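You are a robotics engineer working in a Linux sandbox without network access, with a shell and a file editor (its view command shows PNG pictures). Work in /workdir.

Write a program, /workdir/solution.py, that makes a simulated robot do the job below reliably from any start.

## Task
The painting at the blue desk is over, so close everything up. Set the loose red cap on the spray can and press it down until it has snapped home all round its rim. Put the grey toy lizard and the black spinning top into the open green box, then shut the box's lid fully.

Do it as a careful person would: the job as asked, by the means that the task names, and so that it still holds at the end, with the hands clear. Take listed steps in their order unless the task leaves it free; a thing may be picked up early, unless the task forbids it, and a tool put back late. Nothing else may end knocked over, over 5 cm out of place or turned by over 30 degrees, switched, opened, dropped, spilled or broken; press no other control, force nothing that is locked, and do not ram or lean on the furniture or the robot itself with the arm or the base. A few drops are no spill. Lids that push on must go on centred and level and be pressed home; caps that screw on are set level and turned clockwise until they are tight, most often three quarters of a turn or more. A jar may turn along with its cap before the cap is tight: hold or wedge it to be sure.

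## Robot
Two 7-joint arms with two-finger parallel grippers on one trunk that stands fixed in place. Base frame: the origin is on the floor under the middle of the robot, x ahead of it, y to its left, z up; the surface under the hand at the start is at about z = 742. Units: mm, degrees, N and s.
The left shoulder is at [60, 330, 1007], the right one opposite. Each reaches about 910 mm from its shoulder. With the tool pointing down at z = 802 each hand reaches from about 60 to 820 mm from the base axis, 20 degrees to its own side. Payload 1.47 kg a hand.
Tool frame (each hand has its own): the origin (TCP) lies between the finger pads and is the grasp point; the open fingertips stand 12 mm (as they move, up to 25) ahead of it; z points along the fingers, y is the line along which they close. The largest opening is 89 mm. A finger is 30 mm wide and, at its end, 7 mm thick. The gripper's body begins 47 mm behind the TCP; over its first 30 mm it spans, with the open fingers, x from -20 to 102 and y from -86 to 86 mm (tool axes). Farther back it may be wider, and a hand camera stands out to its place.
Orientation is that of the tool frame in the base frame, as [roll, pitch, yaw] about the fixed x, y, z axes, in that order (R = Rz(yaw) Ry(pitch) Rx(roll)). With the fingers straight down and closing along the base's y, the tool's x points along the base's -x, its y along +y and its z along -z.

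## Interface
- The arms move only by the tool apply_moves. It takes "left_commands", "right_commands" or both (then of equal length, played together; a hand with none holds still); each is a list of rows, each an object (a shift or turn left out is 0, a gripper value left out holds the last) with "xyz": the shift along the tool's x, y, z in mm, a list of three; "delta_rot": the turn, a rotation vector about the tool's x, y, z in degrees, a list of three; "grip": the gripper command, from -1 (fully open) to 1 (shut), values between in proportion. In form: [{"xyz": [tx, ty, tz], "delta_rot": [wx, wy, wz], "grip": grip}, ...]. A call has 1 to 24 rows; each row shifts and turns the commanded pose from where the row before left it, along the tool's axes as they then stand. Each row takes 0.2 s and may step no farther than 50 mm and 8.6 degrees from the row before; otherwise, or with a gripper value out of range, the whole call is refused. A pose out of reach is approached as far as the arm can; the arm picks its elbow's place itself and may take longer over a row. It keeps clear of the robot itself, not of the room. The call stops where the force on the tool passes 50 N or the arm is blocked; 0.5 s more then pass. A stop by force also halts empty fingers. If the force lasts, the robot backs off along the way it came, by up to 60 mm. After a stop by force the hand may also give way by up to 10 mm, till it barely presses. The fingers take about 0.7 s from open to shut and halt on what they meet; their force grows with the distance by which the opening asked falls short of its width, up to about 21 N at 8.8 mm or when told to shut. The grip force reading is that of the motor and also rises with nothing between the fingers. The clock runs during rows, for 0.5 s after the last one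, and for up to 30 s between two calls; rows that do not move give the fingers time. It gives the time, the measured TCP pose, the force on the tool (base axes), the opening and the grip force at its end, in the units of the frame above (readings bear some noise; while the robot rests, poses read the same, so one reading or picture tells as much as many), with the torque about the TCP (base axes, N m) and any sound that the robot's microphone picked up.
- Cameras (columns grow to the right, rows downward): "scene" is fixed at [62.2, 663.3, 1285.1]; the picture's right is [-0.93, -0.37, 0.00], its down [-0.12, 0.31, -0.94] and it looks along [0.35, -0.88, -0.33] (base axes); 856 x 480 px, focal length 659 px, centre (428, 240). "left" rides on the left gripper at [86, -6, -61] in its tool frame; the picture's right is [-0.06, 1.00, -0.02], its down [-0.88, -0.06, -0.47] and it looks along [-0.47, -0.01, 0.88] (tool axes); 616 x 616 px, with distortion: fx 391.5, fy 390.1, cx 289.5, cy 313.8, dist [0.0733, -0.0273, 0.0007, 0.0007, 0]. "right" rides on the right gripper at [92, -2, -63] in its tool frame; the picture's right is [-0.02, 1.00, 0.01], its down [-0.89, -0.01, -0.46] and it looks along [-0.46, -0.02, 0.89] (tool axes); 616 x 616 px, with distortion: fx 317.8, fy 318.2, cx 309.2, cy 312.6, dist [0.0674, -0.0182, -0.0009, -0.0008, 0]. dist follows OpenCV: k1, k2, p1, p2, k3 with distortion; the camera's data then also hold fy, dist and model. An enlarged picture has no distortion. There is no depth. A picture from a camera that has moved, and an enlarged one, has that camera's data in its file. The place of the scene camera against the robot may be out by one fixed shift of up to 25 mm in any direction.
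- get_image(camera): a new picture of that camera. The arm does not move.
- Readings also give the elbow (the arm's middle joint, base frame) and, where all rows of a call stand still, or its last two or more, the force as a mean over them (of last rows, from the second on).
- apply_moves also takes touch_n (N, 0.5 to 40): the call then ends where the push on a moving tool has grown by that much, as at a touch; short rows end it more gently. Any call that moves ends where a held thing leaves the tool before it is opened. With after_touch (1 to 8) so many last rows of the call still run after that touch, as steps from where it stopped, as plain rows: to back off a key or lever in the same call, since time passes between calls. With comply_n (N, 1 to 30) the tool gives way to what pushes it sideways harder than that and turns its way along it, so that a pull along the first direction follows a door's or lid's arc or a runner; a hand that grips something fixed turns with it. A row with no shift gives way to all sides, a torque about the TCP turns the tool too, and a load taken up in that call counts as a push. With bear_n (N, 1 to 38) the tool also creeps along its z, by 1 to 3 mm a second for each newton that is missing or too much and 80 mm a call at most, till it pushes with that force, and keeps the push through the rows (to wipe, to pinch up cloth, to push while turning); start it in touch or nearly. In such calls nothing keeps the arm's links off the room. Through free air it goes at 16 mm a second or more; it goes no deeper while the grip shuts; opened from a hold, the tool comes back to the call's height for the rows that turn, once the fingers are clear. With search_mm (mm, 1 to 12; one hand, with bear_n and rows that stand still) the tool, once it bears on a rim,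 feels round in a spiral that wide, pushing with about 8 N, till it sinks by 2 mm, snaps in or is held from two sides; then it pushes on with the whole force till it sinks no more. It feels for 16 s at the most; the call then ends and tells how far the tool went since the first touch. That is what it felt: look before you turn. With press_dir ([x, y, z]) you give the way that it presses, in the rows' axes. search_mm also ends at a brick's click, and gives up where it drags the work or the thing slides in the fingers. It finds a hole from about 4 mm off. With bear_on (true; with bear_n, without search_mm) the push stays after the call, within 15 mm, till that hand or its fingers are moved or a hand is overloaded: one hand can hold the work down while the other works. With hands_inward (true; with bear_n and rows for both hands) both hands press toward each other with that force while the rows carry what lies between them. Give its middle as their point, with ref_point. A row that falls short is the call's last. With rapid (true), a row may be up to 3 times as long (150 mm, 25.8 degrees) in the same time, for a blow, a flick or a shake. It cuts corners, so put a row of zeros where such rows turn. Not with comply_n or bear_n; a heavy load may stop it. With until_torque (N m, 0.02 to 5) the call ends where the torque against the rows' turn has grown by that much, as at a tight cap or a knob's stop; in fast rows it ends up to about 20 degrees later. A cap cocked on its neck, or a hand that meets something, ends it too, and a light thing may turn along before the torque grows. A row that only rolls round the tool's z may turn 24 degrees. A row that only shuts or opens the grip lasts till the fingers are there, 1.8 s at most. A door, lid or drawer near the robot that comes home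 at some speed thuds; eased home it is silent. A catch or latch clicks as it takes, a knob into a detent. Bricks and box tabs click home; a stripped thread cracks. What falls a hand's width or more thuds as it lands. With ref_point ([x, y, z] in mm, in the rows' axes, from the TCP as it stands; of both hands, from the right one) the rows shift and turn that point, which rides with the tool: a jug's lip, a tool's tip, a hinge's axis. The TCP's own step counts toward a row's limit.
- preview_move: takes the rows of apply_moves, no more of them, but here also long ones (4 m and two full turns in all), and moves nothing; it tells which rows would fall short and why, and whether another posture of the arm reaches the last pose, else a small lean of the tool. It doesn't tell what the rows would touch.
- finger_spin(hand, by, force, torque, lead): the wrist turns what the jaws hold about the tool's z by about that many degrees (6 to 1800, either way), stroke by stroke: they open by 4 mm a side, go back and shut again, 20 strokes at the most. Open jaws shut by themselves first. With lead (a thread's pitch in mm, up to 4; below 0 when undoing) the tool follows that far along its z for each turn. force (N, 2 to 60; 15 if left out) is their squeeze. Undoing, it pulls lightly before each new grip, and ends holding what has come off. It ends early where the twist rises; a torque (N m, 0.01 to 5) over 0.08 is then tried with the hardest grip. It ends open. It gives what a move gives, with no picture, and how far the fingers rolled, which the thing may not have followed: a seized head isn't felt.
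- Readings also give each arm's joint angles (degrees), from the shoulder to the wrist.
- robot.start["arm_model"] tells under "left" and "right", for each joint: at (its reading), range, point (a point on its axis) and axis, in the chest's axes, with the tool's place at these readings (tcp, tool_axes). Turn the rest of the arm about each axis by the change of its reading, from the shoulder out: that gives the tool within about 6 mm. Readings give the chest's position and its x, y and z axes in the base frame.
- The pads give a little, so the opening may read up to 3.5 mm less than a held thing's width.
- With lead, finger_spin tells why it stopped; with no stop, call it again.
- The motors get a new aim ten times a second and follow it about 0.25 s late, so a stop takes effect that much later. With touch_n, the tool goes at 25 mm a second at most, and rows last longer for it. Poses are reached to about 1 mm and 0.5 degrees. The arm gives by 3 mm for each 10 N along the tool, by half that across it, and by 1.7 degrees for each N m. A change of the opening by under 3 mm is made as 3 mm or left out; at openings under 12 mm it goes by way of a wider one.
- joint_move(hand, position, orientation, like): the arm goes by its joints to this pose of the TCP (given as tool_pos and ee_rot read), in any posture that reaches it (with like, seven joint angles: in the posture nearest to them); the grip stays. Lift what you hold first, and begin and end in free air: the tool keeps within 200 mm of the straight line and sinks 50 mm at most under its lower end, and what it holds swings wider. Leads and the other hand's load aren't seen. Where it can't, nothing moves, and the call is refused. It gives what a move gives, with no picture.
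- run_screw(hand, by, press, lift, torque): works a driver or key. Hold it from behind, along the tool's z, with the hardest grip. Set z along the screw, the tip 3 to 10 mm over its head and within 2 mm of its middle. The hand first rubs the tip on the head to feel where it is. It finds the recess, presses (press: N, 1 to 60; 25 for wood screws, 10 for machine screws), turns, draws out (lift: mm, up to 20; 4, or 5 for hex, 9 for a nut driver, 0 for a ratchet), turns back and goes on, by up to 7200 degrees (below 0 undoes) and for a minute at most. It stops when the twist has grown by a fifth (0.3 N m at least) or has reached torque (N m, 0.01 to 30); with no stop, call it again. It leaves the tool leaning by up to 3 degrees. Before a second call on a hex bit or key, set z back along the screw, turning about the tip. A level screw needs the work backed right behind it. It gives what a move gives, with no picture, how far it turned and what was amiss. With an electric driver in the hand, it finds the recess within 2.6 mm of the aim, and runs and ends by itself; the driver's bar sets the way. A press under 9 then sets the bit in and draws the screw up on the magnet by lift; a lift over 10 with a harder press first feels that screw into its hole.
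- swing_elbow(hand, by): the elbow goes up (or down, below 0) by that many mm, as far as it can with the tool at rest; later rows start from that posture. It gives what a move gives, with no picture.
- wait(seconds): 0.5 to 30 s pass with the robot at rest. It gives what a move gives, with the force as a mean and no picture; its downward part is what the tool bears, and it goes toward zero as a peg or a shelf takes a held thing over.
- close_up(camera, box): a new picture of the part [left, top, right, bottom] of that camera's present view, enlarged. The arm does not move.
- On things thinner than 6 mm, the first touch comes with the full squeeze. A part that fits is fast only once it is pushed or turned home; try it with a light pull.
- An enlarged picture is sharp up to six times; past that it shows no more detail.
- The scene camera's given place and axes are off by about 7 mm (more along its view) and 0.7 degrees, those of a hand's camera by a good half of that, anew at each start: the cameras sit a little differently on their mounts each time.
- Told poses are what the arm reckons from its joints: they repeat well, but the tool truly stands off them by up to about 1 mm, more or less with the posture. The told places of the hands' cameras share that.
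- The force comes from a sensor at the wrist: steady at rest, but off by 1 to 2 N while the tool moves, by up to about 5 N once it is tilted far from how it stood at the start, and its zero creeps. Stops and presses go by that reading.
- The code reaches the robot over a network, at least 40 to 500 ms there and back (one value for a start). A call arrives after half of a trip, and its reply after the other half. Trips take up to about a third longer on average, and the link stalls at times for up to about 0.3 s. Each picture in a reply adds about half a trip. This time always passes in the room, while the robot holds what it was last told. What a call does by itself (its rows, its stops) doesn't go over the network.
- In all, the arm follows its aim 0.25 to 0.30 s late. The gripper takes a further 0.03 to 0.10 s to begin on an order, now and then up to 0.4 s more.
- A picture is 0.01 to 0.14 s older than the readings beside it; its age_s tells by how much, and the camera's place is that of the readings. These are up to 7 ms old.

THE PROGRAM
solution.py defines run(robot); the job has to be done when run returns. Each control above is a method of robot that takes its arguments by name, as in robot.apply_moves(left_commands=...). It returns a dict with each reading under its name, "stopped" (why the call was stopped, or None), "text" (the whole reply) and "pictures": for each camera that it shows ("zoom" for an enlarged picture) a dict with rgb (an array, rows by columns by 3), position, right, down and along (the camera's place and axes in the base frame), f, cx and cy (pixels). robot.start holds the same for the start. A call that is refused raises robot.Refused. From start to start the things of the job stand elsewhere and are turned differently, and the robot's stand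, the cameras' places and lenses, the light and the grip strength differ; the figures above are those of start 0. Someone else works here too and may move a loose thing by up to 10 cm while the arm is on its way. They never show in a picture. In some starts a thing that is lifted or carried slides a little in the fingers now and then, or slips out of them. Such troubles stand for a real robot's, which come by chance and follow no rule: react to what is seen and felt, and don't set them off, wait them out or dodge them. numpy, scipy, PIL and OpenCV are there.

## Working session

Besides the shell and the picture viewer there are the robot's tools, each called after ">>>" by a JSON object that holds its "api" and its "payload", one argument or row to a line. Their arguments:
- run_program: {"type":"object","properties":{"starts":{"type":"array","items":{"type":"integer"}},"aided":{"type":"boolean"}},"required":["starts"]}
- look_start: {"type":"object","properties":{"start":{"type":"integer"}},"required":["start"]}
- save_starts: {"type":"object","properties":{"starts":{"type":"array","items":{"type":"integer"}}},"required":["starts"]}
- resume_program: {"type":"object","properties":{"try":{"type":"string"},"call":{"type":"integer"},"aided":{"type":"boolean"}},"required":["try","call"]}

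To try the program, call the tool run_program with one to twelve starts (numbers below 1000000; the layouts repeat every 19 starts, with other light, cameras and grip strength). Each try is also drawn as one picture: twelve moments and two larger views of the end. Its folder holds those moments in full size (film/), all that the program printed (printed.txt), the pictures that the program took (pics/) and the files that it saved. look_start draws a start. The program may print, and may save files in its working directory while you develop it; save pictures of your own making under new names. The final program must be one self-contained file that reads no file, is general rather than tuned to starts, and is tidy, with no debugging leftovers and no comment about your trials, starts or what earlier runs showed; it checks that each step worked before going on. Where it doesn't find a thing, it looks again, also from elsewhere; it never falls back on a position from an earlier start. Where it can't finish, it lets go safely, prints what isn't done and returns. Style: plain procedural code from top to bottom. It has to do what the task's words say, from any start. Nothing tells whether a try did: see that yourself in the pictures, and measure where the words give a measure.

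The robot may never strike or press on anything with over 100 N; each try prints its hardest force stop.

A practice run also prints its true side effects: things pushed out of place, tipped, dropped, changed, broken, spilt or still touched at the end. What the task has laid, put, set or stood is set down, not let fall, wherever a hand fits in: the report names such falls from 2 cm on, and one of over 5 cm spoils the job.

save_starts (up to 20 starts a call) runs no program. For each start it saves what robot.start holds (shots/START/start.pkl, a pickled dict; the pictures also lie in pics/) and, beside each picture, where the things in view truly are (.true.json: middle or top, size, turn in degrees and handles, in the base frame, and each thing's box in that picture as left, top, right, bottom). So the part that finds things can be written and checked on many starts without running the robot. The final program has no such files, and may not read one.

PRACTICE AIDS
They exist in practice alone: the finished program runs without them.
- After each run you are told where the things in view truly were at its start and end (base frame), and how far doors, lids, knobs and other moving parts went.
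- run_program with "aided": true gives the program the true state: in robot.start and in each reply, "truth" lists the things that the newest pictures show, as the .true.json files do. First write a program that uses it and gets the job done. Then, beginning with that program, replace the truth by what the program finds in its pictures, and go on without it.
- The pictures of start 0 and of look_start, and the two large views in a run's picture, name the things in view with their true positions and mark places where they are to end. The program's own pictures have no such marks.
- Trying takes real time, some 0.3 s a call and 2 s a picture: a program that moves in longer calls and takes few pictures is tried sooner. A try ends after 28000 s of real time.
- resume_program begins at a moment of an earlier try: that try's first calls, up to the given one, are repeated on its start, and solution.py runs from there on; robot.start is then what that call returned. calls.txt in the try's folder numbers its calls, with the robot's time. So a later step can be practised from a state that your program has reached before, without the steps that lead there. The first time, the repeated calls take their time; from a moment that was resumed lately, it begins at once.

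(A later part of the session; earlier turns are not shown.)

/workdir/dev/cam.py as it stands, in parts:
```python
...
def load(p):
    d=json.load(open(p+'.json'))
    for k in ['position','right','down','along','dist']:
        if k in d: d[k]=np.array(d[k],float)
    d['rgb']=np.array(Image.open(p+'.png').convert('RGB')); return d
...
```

```bash
cd /workdir && ls -la . dev runs v | head -150 && cat dev/base.py dev/cam.py dev/kin.py tab.py dev/mont.py
```

```text
.:
total 40
drwxr-xr-x  8 agent agent 4096 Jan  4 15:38 .
drwxr-xr-x 22 root  root  4096 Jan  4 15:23 ..
drwxr-xr-x  2 agent agent 4096 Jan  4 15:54 dev
drwxr-xr-x  2 agent agent 4096 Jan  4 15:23 pics
drwxr-xr-x  9 agent agent 4096 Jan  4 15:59 runs
drwxr-xr-x 62 agent agent 4096 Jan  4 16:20 shots
-rw-r--r--  1 agent agent 3336 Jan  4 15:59 solution.py
drwxr-xr-x  3 agent agent 4096 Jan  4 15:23 start0
-rw-r--r--  1 agent agent  907 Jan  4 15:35 tab.py
drwxr-xr-x  2 agent agent 4096 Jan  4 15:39 v

dev:
total 32
drwxr-xr-x 2 agent agent 4096 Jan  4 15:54 .
drwxr-xr-x 8 agent agent 4096 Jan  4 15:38 ..
-rw-r--r-- 1 agent agent 2546 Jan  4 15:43 base.py
-rw-r--r-- 1 agent agent 1159 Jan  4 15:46 cam.py
-rw-r--r-- 1 agent agent  982 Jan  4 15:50 kin.py
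-rw-r--r-- 1 agent agent  607 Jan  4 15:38 mont.py
-rw-r--r-- 1 agent agent  590 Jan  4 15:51 t1.py
-rw-r--r-- 1 agent agent  677 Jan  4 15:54 t2.py

runs:
total 36
drwxr-xr-x 9 agent agent 4096 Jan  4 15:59 .
drwxr-xr-x 8 agent agent 4096 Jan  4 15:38 ..
drwxr-xr-x 4 agent agent 4096 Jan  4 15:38 002_start0
drwxr-xr-x 4 agent agent 4096 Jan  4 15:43 003_start5
drwxr-xr-x 4 agent agent 4096 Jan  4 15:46 004_start5
drwxr-xr-x 4 agent agent 4096 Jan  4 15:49 005_start0
drwxr-xr-x 4 agent agent 4096 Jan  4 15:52 006_start0
drwxr-xr-x 4 agent agent 4096 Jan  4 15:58 007_start0
drwxr-xr-x 4 agent agent 4096 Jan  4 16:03 008_start0

v:
total 19340
drwxr-xr-x 2 agent agent    4096 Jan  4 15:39 .
drwxr-xr-x 8 agent agent    4096 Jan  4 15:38 ..
-rw-r--r-- 1 agent agent 1093296 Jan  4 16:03 a.png
-rw-r--r-- 1 agent agent 4518388 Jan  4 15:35 m_left0.png
-rw-r--r-- 1 agent agent 4704708 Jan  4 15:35 m_left1.png
-rw-r--r-- 1 agent agent 4677267 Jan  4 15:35 m_right0.png
-rw-r--r-- 1 agent agent 4795414 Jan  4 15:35 m_right1.png
import numpy as np, cv2, pickle, time
from scipy.spatial.transform import Rotation as Rot
S={}
def note(r):
    S.update({k:v for k,v in r.items() if k not in('pictures',)})
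    return r
def pose(h):
    return np.array(S[h+'_tool_pos'],float), Rot.from_euler('xyz',S[h+'_ee_rot'],degrees=True).as_matrix()
def down(yaw=0,pitch=0,roll=0):
    # pitch>0: fingers lean forward (away from camera)
    return (Rot.from_euler('z',yaw,degrees=True)*Rot.from_euler('y',-pitch,degrees=True)*Rot.from_euler('x',roll,degrees=True)).as_matrix()@np.diag([-1.,1,-1])
def rows_to(p0,R0,p1,R1,step=40,turn=8,grip=None):
    rv=Rot.from_matrix(R0.T@R1).as_rotvec(degrees=True)
    n=int(max(1,np.ceil(np.linalg.norm(p1-p0)/step),np.ceil(np.linalg.norm(rv)/turn)))
    out=[];R=R0
    for i in range(n):
        r={'xyz':(R.T@(p1-p0)/n).tolist(),'delta_rot':(rv/n).tolist()}
        if grip is not None: r['grip']=grip
        out.append(r); R=R@Rot.from_rotvec(rv/n,degrees=True).as_matrix()
    return out
def go(robot,h,p,R=None,step=40,turn=8,grip=None,**kw):
    p0,R0=pose(h)
    if R is None: R=R0
    rows=rows_to(p0,R0,np.array(p,float),R,step,turn,grip)
    for i in range(0,len(rows),24):
        r=note(robot.apply_moves(**{h+'_commands':rows[i:i+24]},**kw))
        if r['stopped']: break
    q,Q=pose(h)
    print('go',h,np.round(p,1),'->',q,'rot err',round(np.degrees(Rot.from_matrix(Q.T@R).magnitude()),2),(r['stopped'] or '')[:70],S[h+'_wrist_force'],S[h+'_joint angles'],r.get('heard',''))
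    return r
def grip(robot,h,g):
    r=note(robot.apply_moves(**{h+'_commands':[{'grip':g}]}))
    print('grip',h,g,S[h+'_grip_width'],S[h+'_grasp_force'],S[h+'_wrist_force'],r['stopped'])
    return r
def thing(r,name):
    return [t for t in (r['truth']['things'] if isinstance(r['truth'],dict) else r['truth']) if t['name']==name]
def tip(w): return 12+np.sqrt(55**2-(w/2-8.9)**2)-42.04
def gcmd(w): return float(np.clip(1-2*w/88.7,-1,1))
def extra(r): return [l for l in r['text'].split('\n') if not l.startswith(('left_','right_','chest','clock','left joints','right joints'))]
def allthings(robot,cams=('scene','left','right')):
    T={}
    for c in cams:
        for t in robot.get_image(camera=c)['truth']: T.setdefault(t['name'],t)
    return T
def rel(robot,h,d,still=0,n=1,**kw):
    p,R=pose(h)
    return note(robot.apply_moves(**{h+'_commands':[{'xyz':(R.T@np.array(d,float)/n).tolist()}]*n+[{}]*still},**kw))
def short(r,name):
    return [(t['centre'],t.get('tilt'),t.get('yaw'),t.get('foot_top_z'),t.get('now')) for t in thing(r,name)]
import numpy as np, cv2, json
from PIL import Image
def load(p):
    d=json.load(open(p+'.json'))
    for k in ['position','right','down','along','dist']:
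        if k in d: d[k]=np.array(d[k],float)
    d['rgb']=np.array(Image.open(p+'.png').convert('RGB')); return d
def K(p): return np.array([[p['f'],0,p['cx']],[0,p.get('fy',p['f']),p['cy']],[0,0,1.]])
def A(p): return np.c_[p['right'],p['down'],p['along']]
def rays(p,px):
    n=cv2.undistortPoints(np.array(px,float).reshape(-1,1,2),K(p),p.get('dist',np.zeros(5))).reshape(-1,2)
    return np.c_[n,np.ones(len(n))]@A(p).T
def hit(p,px,o,n):
    d=rays(p,px); return p['position']+d*(((np.array(o)-p['position'])@n)/(d@n))[:,None]
def proj(p,X):
    c=(np.array(X,float).reshape(-1,3)-p['position'])@A(p)
    return cv2.projectPoints(c,np.zeros(3),np.zeros(3),K(p),p.get('dist',np.zeros(5)))[0].reshape(-1,2)
def plan(p,z,x0,x1,y0,y1,res=1.):
    xs=np.arange(x0,x1,res); ys=np.arange(y0,y1,res)
    X,Y=np.meshgrid(xs,ys,indexing='ij')
    uv=proj(p,np.c_[X.ravel(),Y.ravel(),np.full(X.size,z)]).reshape(*X.shape,2).astype(np.float32)
    return cv2.remap(p['rgb'],uv[...,0],uv[...,1],cv2.INTER_CUBIC)
import numpy as np, pickle
from scipy.spatial.transform import Rotation as Rot
def fk(m,q):
    R=np.eye(3); t=np.zeros(3); pts=[]; ax=[]
    for i in range(7):
        p=np.array(m['point'][i]); a=np.array(m['axis'][i])
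        pts.append(R@p+t); ax.append(R@a)
        Ri=Rot.from_rotvec(a*np.radians(q[i]-m['at'][i])).as_matrix()
        t=t+R@(p-Ri@p); R=R@Ri
    o=np.array([0,0,1007.])
    return np.array(pts)+o,np.array(ax),R@np.array(m['tcp'])+t+o,R@np.array(m['tool_axes']).T
from scipy.optimize import least_squares
def swivel(P):
    s,e,w=P[0],P[3],P[4]; a=(w-s)/np.linalg.norm(w-s); up=np.array([0,0,1.])-a*a[2]; up/=np.linalg.norm(up); l=np.cross(up,a)
    return np.degrees(np.arctan2((e-s)@l,(e-s)@up))
def ik(m,p,R,sw,q0):
    def f(q):
        P,_,t,Q=fk(m,q); return np.r_[t-p,300*Rot.from_matrix(Q.T@R).as_rotvec(),swivel(P)-sw,1e-3*(q-q0)]
    r=least_squares(f,q0); return r.x,np.linalg.norm(r.fun[:6])
def ceil(p): return ((1456+0.724*(p[1]+205))-p[2])*0.81
import json,glob,pickle,sys
import numpy as np
def truth(s):
    T={}
    for c in ['scene','right','left']:
        for t in json.load(open(f'shots/{s}/pics/000_{c}.true.json'))['things']:
            T.setdefault(t['name'],t); T[t['name']].setdefault('cams',[]).append(c[0])
    return T
if __name__=='__main__':
  names=set()
  for n in ['spray can','lid','toy lizard','spinning top','green parts box','green parts box lid']:
    print(n)
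    for s in range(20):
        T=truth(s); names|=set(T)
        t=T.get(n)
        if t: print(s,{k:v for k,v in t.items() if k not in('name','box','moves')})
        else: print(s,None)
  print(names)
  for s in range(20):
    d=pickle.load(open(f'shots/{s}/start.pkl','rb'))
    print(s,d['left_tool_pos'],d['left_ee_rot'],d['right_tool_pos'],d['right_ee_rot'],d['chest position'],d['right_joint angles'],d['pictures']['left']['f'],d['pictures']['right']['f'])
import sys
from PIL import Image, ImageDraw
def mont(files,out,cols=3,size=616):
    rows=(len(files)+cols-1)//cols
    M=Image.new('RGB',(size*cols,size*rows))
    for i,f in enumerate(files):
        im=Image.open(f).convert('RGB') if isinstance(f,str) else Image.fromarray(f)
        k=size/max(im.size); im=im.resize((int(im.size[0]*k),int(im.size[1]*k)))
        if isinstance(f,str): ImageDraw.Draw(im).text((3,3),f[-40:],fill=(255,255,0))
        M.paste(im,(size*(i%cols),size*(i//cols)))
    M.save(out)
if __name__=='__main__':
    mont(sys.argv[4:],sys.argv[1],int(sys.argv[2]),int(sys.argv[3]))
```

```bash
cd /workdir && cat solution.py | sed -n 1,400p | tail -n 130; cat shots/0/pics/000_scene.true.json | head -c 5000
```

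```text
import numpy as np, cv2, pickle, time
from scipy.spatial.transform import Rotation as Rot
S={}
def note(r):
    S.update({k:v for k,v in r.items() if k not in('pictures',)})
    return r
def pose(h):
    return np.array(S[h+'_tool_pos'],float), Rot.from_euler('xyz',S[h+'_ee_rot'],degrees=True).as_matrix()
def down(yaw=0,pitch=0,roll=0):
    # pitch>0: fingers lean forward (away from camera)
    return (Rot.from_euler('z',yaw,degrees=True)*Rot.from_euler('y',-pitch,degrees=True)*Rot.from_euler('x',roll,degrees=True)).as_matrix()@np.diag([-1.,1,-1])
def rows_to(p0,R0,p1,R1,step=40,turn=8,grip=None):
    rv=Rot.from_matrix(R0.T@R1).as_rotvec(degrees=True)
    n=int(max(1,np.ceil(np.linalg.norm(p1-p0)/step),np.ceil(np.linalg.norm(rv)/turn)))
    out=[];R=R0
    for i in range(n):
        r={'xyz':(R.T@(p1-p0)/n).tolist(),'delta_rot':(rv/n).tolist()}
        if grip is not None: r['grip']=grip
        out.append(r); R=R@Rot.from_rotvec(rv/n,degrees=True).as_matrix()
    return out
def go(robot,h,p,R=None,step=40,turn=8,grip=None,**kw):
    p0,R0=pose(h)
    if R is None: R=R0
    rows=rows_to(p0,R0,np.array(p,float),R,step,turn,grip)
    for i in range(0,len(rows),24):
        r=note(robot.apply_moves(**{h+'_commands':rows[i:i+24]},**kw))
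        if r['stopped']: break
    q,Q=pose(h)
    print('go',h,np.round(p,1),'->',q,'rot err',round(np.degrees(Rot.from_matrix(Q.T@R).magnitude()),2),(r['stopped'] or '')[:70],S[h+'_wrist_force'],S[h+'_joint angles'],r.get('heard',''))
    return r
def grip(robot,h,g):
    r=note(robot.apply_moves(**{h+'_commands':[{'grip':g}]}))
    print('grip',h,g,S[h+'_grip_width'],S[h+'_grasp_force'],S[h+'_wrist_force'],r['stopped'])
    return r
def thing(r,name):
    return [t for t in (r['truth']['things'] if isinstance(r['truth'],dict) else r['truth']) if t['name']==name]
def tip(w): return 12+np.sqrt(55**2-(w/2-8.9)**2)-42.04
def gcmd(w): return float(np.clip(1-2*w/88.7,-1,1))
def extra(r): return [l for l in r['text'].split('\n') if not l.startswith(('left_','right_','chest','clock','left joints','right joints'))]
def allthings(robot,cams=('scene','left','right')):
    T={}
    for c in cams:
        for t in robot.get_image(camera=c)['truth']: T.setdefault(t['name'],t)
    return T
def rel(robot,h,d,still=0,n=1,**kw):
    p,R=pose(h)
    return note(robot.apply_moves(**{h+'_commands':[{'xyz':(R.T@np.array(d,float)/n).tolist()}]*n+[{}]*still},**kw))
def short(r,name):
    return [(t['centre'],t.get('tilt'),t.get('yaw'),t.get('foot_top_z'),t.get('now')) for t in thing(r,name)]
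def run(robot):
    note(robot.wait(seconds=0.5)); h='left'
    Z=np.array([0,0,1.]); R=down(-3)
    go(robot,h,[350,-127,880],R,grip=1)
    r=go(robot,h,[350,-127,840],R,step=3,touch_n=2)
    p0=pose(h)[0]; tot=np.zeros(3)
    for i in range(16):
        d=np.r_[(p0-pose(h)[0])[:2],-2]; tot+=d
        r=rel(robot,h,d,2); print(S['left_tool_pos'],S['left_wrist_force'],r.get('heard'),short(r,'green parts box lid')[0][-1],short(r,'green parts box'))
        if S['left_wrist_force'][2]>36: break
    robot.close_up(camera='scene',box=[330,280,530,440])
    rel(robot,h,-tot+[0,0,8],n=4)
    go(robot,h,[350,-127,950],R,grip=-1)
    r=robot.get_image(camera='left'); print(short(r,'green parts box lid'),short(r,'green parts box'))
    robot.close_up(camera='scene',box=[330,280,530,440])
{"time_s": 0.0, "things": [{"name": "spray can", "centre": [459.0, 45.0, 828.0], "size": [64.0, 64.0, 172.0], "yaw": 94.0, "tilt": 0, "foot_top_z": [741.0, 914.0], "box": [293, 323, 350, 465]}, {"name": "toy lizard", "centre": [676.0, -421.0, 747.0], "size": [68.0, 40.0, 11.0], "yaw": -72.0, "tilt": 0, "foot_top_z": [741.0, 752.0], "box": [340, 278, 362, 292]}, {"name": "green parts box inside", "top": [395.0, -129.0, 745.0], "size": [133.0, 91.0], "yaw": -93.0}, {"name": "spinning top", "centre": [667.0, -259.0, 768.0], "size": [50.0, 50.0, 45.0], "yaw": -53.0, "tilt": 0, "foot_top_z": [745.0, 790.0]}, {"name": "green parts box lid", "centre": [446.0, -132.0, 917.0], "handles": [[439.0, -131.0, 967.0]], "moves": "turns", "axis": [0.05, 1.0, 0.0], "pivot": [445.0, -132.0, 864.0], "now": 112.0, "shut_open": [0.0, 112.0], "box": [361, 222, 421, 328]}, {"name": "spool feeder lid", "centre": [674.0, 38.0, 934.0], "handles": [[519.0, 43.0, 875.0]], "moves": "turns", "axis": [0.03, 1.0, 0.0], "pivot":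 [813.0, 35.0, 871.0], "now": -0.0, "shut_open": [0.0, 72.0], "box": [0, 204, 350, 427]}, {"name": "lid", "centre": [453.0, 137.0, 766.0], "size": [64.0, 64.0, 50.0], "yaw": -96.0, "tilt": 0, "foot_top_z": [742.0, 791.0], "box": [256, 445, 314, 480]}, {"name": "gantry lead", "centre": [521.0, 281.0, 821.0], "corners": [[612.0, 295.0, 966.0], [535.0, 426.0, 766.0], [461.0, 235.0, 766.0], [470.0, 226.0, 807.0]], "top_z": 966.0, "box": [26, 357, 213, 480]}, {"name": "green parts box", "centre": [393.0, -129.0, 801.0], "size": [158.0, 109.0, 119.0], "yaw": -93.0, "tilt": 0, "foot_top_z": [742.0, 860.0], "box": [364, 289, 482, 429]}, {"name": "filament spool", "centre": [686.0, 83.0, 864.0], "size": [200.0, 200.0, 64.0], "yaw": -2.0, "tilt": 90, "foot_top_z": [742.0, 987.0], "box": [87, 259, 230, 409]}, {"name": "filament spool", "centre": [684.0, -5.0, 864.0], "size": [200.0, 200.0, 64.0], "yaw": -2.0, "tilt": 90, "foot_top_z": [728.0, 1001.0], "box": [130, 238, 272, 374]}, {"name": "filament spool", "centre": [688.0, 171.0, 864.0], "size": [200.0, 200.0, 64.0], "yaw": 177.0, "tilt": 90, "foot_top_z": [764.0, 964.0], "box": [9, 283, 179, 425]}, {"name": "open printer preheat button", "centre": [390.0, 310.0, 767.0], "handles": [[387.0, 310.0, 767.0]], "moves": "slides", "axis": [1.0, -0.03, 0.0], "now": -0.0, "shut_open": [0.0, 3.0]}, {"name": "filament spool", "centre": [681.0, -93.0, 864.0], "size": [200.0, 200.0, 64.0], "yaw": -2.0, "tilt": 90, "foot_top_z": [723.0, 1006.0], "box": [181, 221, 308, 342]}, {"name": "open printer stop button", "centre": [391.0, 338.0, 767.0], "handles": [[388.0, 338.0, 767.0]], "moves": "slides", "axis": [1.0, -0.03, 0.0], "now": -0.0, "shut_open": [0.0, 3.0]}, {"name": "spool feeder dry button", "centre": [524.0, -154.0, 776.0], "handles":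 [[520.0, -154.0, 776.0]], "moves": "slides", "axis": [1.0, -0.03, 0.0], "now": -0.0, "shut_open": [0.0, 3.0], "box": [352, 341, 358, 348]}]}
```

View /workdir/start0/pics/000_scene.png

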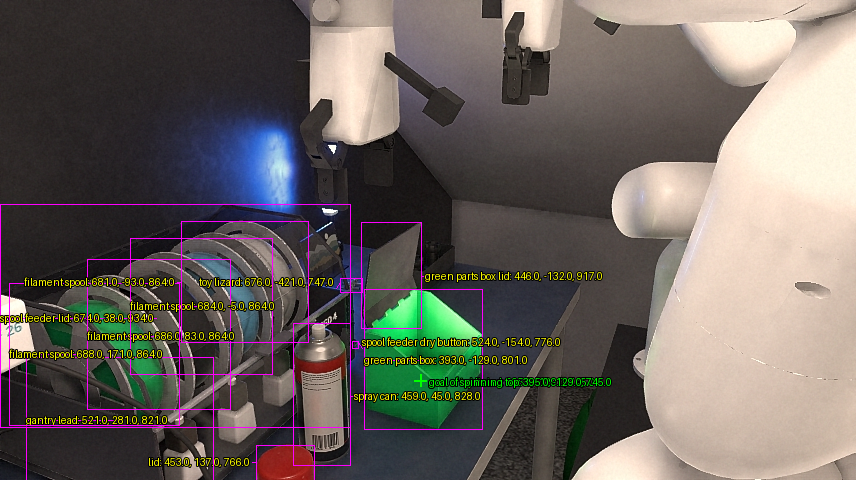

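View /workdir/v/m_left0.png

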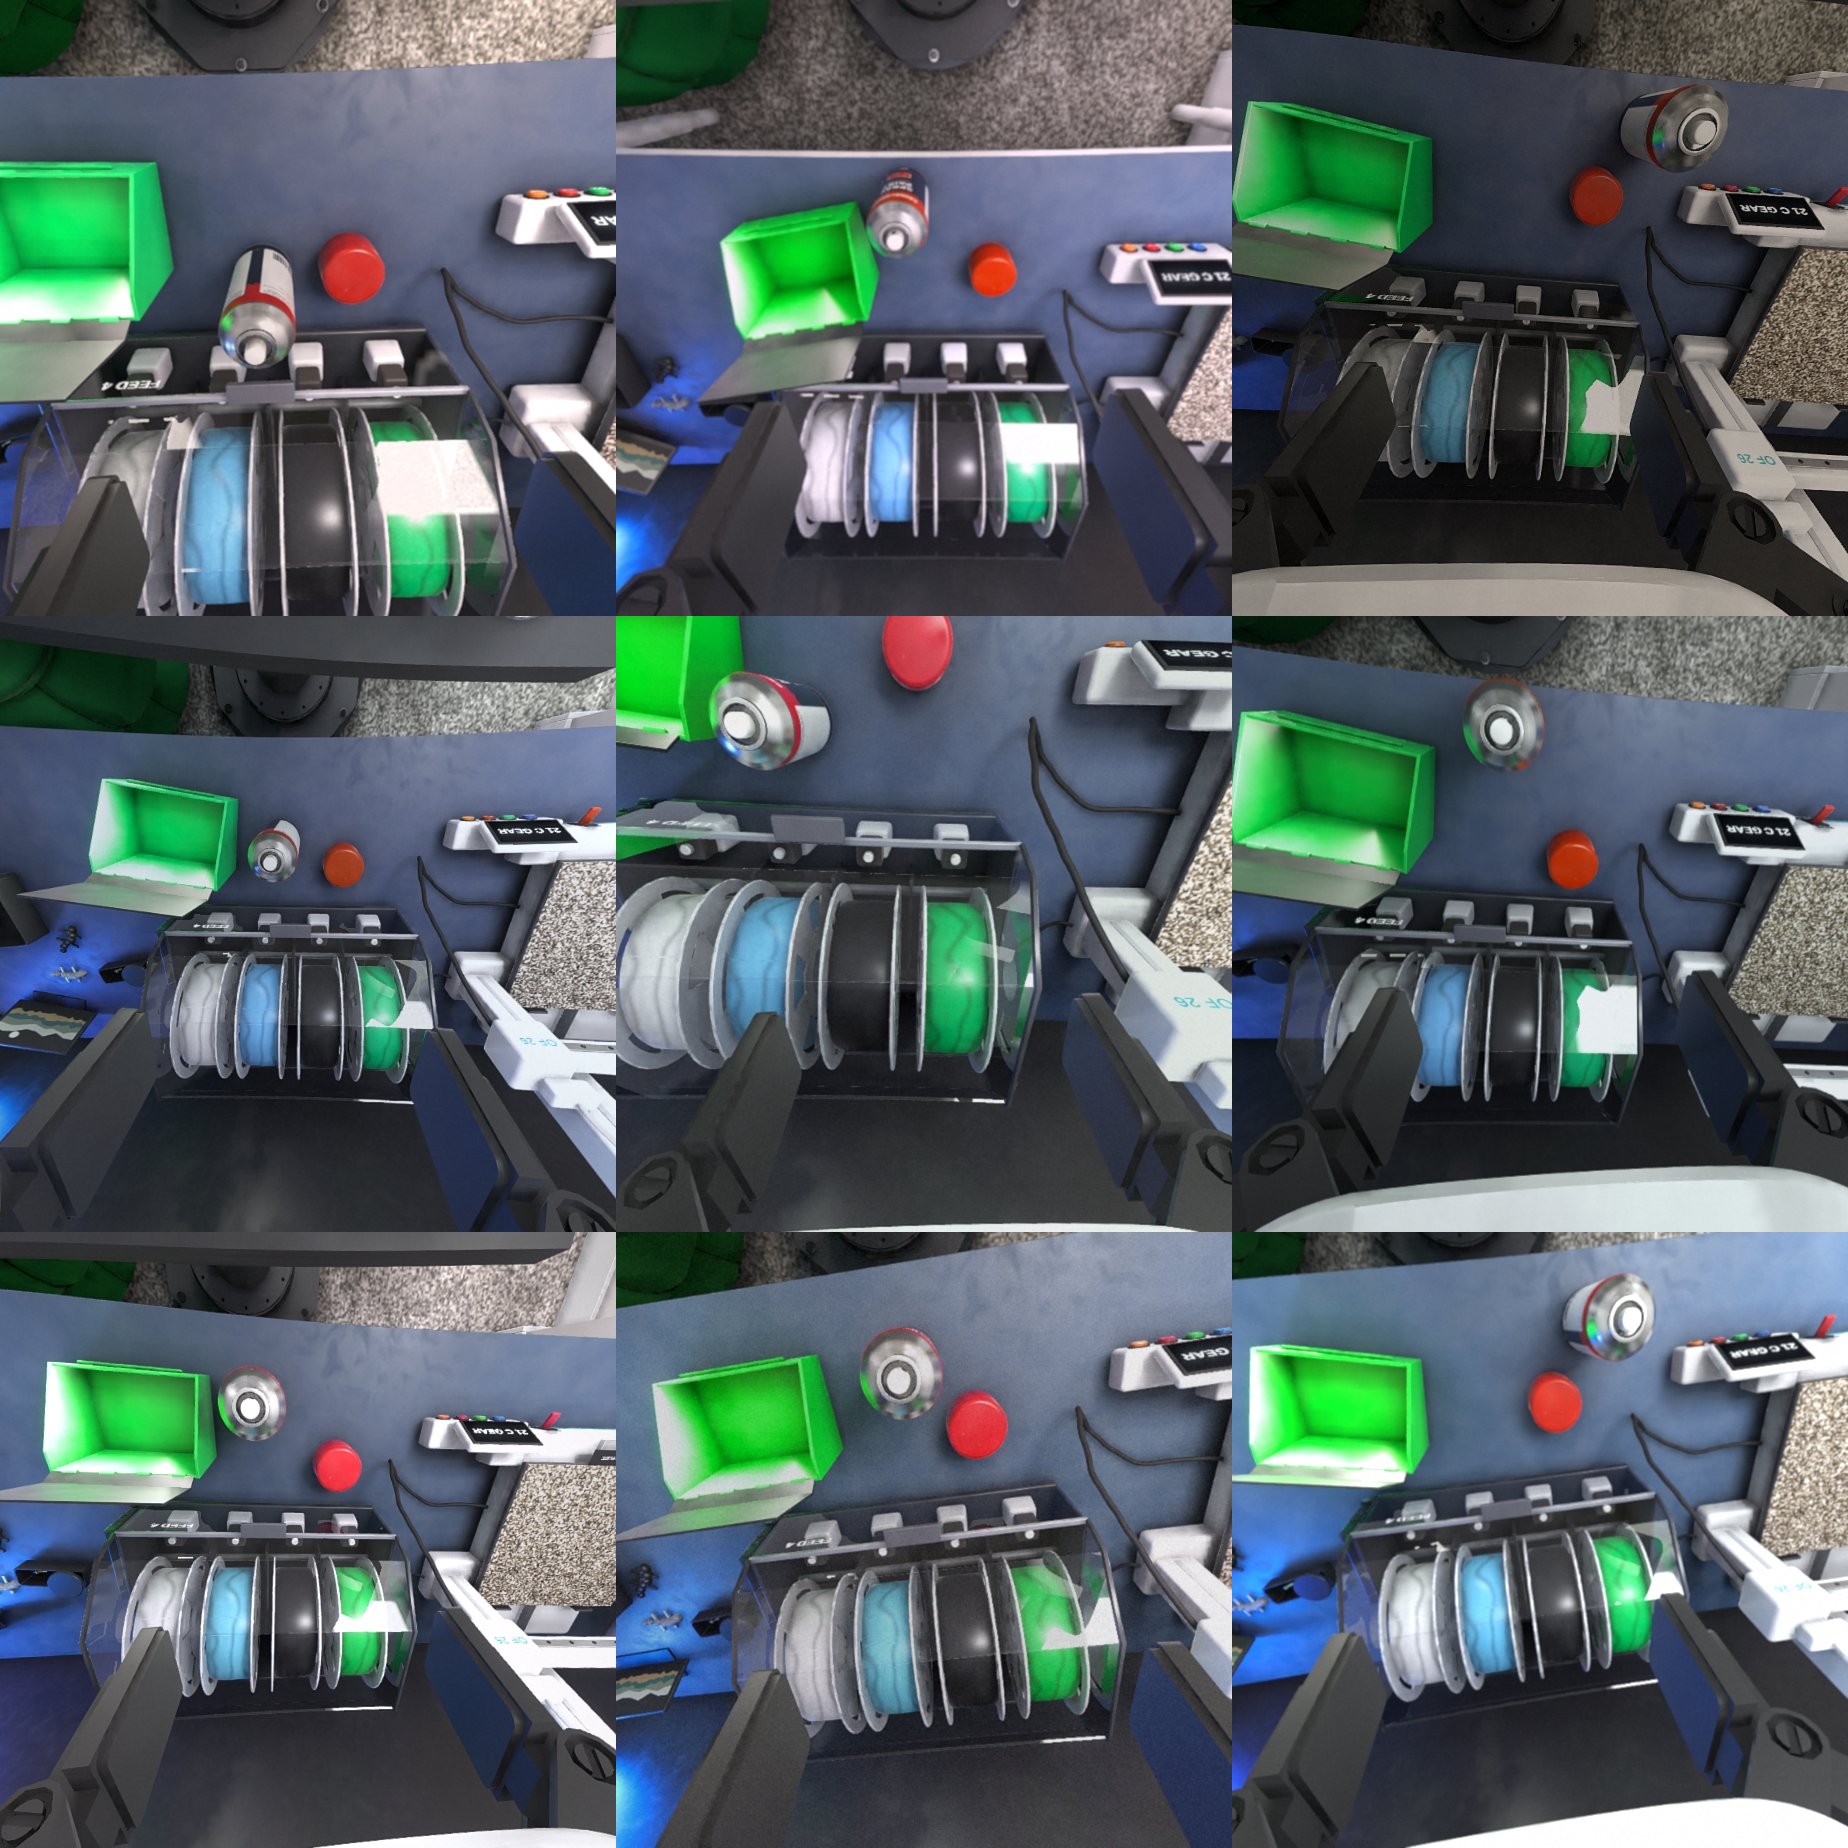

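View /workdir/v/m_right0.png

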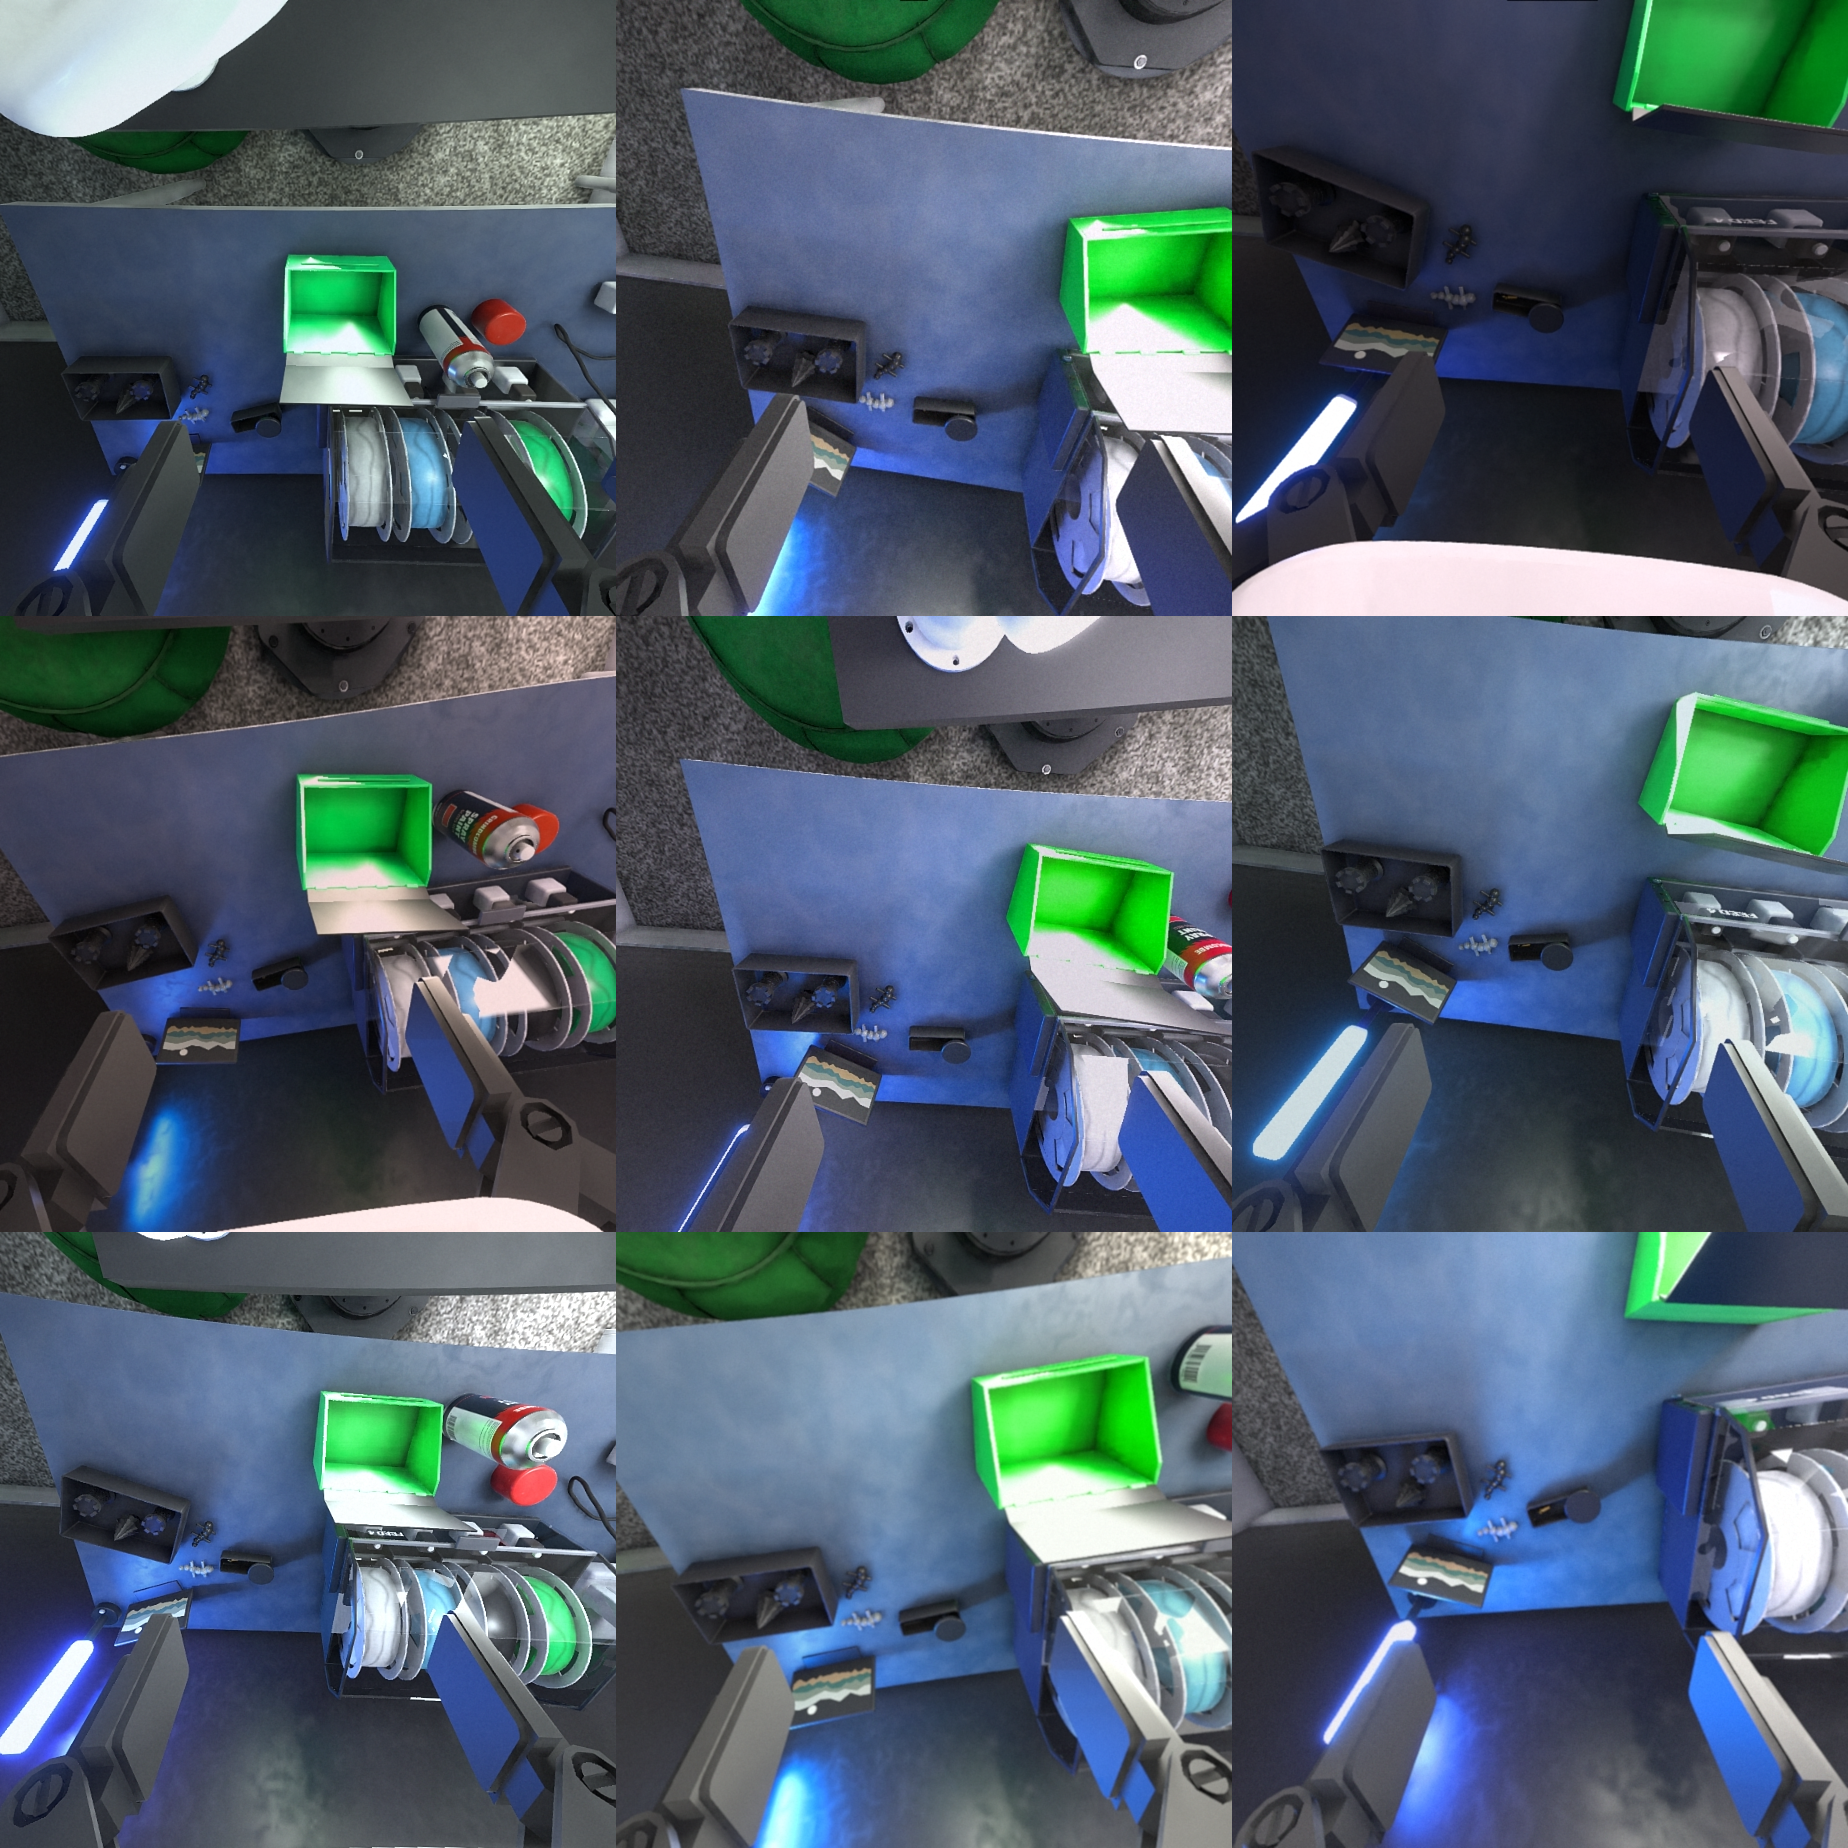

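```bash
cd /workdir && for d in runs/*; do echo $d; ls $d/pics | grep png | tr '\n' ' '; echo; done; cat dev/t1.py dev/t2.py; python3 - <<'E'
import pickle
d=pickle.load(open('shots/0/start.pkl','rb'))
print(d.keys()); print(d['arm_model']['right'])
E
```

```text
runs/002_start0
000_left.png 000_right.png 000_scene.png 001_zoom.png 003_right.png 004_zoom.png 007_right.png 009_right.png 010_zoom.png 014_left.png 015_zoom.png 016_scene.png 018_scene.png 019_left.png 
runs/003_start5
000_left.png 000_right.png 000_scene.png 017_scene.png 018_left.png 044_scene.png 045_left.png 051_scene.png 052_left.png 
runs/004_start5
000_left.png 000_right.png 000_scene.png 007_scene.png 012_scene.png 017_scene.png 022_scene.png 
runs/005_start0
000_left.png 000_right.png 000_scene.png 004_right.png 011_right.png 014_right.png 018_right.png 021_right.png 022_zoom.png 026_right.png 032_right.png 036_right.png 040_zoom.png 043_zoom.png 046_right.png 
runs/006_start0
000_left.png 000_right.png 000_scene.png 
runs/007_start0
000_left.png 000_right.png 000_scene.png 005_right.png 009_right.png 013_right.png 017_right.png 021_right.png 022_zoom.png 026_right.png 035_right.png 042_zoom.png 046_right.png 053_zoom.png 061_zoom.png 069_zoom.png 072_left.png 
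runs/008_start0
073_left.png 097_zoom.png 101_left.png 102_zoom.png 
import sys; sys.path.insert(0,'..'); import os
from kin import *
from base import down
os.chdir('..')
from tab import truth
np.set_printoptions(precision=0,suppress=True,linewidth=200)
d=pickle.load(open('shots/0/start.pkl','rb')); m=d['arm_model']['right']
for s in [0,1,2,4,5,6,10,12,14,17]:
    b=truth(s)['green parts box inside']; y=b['yaw']+90; R=down(y,8)
    o=[]
    for sw in [30,50,70]:
      for hgt in [25,90,165]:
        p=np.array(b['top'])-R[:,2]*hgt
        q,e=ik(m,p,R,sw,np.array([-50,-50,90,140,60,40,180.])); o.append(q[6])
    print(s,y,np.array(o),q,fk(m,q)[0][3])
from kin import *
np.set_printoptions(precision=0,suppress=True,linewidth=200)
d=pickle.load(open('../shots/0/start.pkl','rb')); m=d['arm_model']['right']
L=pickle.load(open('../runs/006_start0/moves.pkl','rb'))
for q0,p0,R0,p1,R1,q1 in L:
    q=np.array(q0,float); rv=Rot.from_matrix(R1@R0.T).as_rotvec()
    for t in np.linspace(0,1,40):
        p=p0+t*(p1-p0); R=Rot.from_rotvec(rv*t).as_matrix()@R0
        P,ax,tc,Q=fk(m,q)
        J=np.r_[np.cross(ax,tc-P).T,ax.T]
        q+=np.degrees(np.linalg.pinv(J)@np.r_[p-tc,Rot.from_matrix(R@Q.T).as_rotvec()])
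    print(round(swivel(fk(m,q0)[0])),'->',round(swivel(fk(m,q1)[0])),'pred',round(swivel(fk(m,q)[0])),np.array(q1),q)
dict_keys(['stopped', 'text', 'clock', 'left_tool_pos', 'left_ee_rot', 'left_wrist_force', 'left_ft_torque', 'left_grip_width', 'left_grasp_force', 'left_joint angles', 'left_elbow', 'right_tool_pos', 'right_ee_rot', 'right_wrist_force', 'right_ft_torque', 'right_grip_width', 'right_grasp_force', 'right_joint angles', 'right_elbow', 'chest position', 'chest axes', 'pictures', 'arm_model'])
{'at': [-70.47, -70.9, 31.21, 106.57, 42.03, 132.98, 152.3], 'range': [[-175.0, 175.0], [-116.0, 118.0], [-175.0, 175.0], [-3.0, 181.0], [-175.0, 175.0], [-95.0, 178.0], [-175.0, 175.0]], 'point': [[60.0, -330.0, 0.0], [60.0, -330.0, 0.0], [-32.6, -69.1, 95.9], [-2.0, -73.8, 138.3], [209.3, -126.3, 413.8], [209.3, -126.3, 413.8], [276.5, -161.6, 316.8]], 'axis': [[0.0, 0.0, 1.0], [0.9424, 0.3344, 0.0], [-0.316, 0.8906, 0.3272], [0.7493, 0.4458, -0.4897], [0.6479, -0.3406, 0.6813], [0.4649, 0.8854, 0.0005], [-0.0002, 0.0007, -1.0]], 'slides': [False, False, False, False, False, False, False], 'tcp': [276.5, -161.5, 167.0], 'tool_axes': [[-1.0, 0.0001, 0.0002], [0.0001, 1.0, 0.0007], [-0.0002, 0.0007, -1.0]]}
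```

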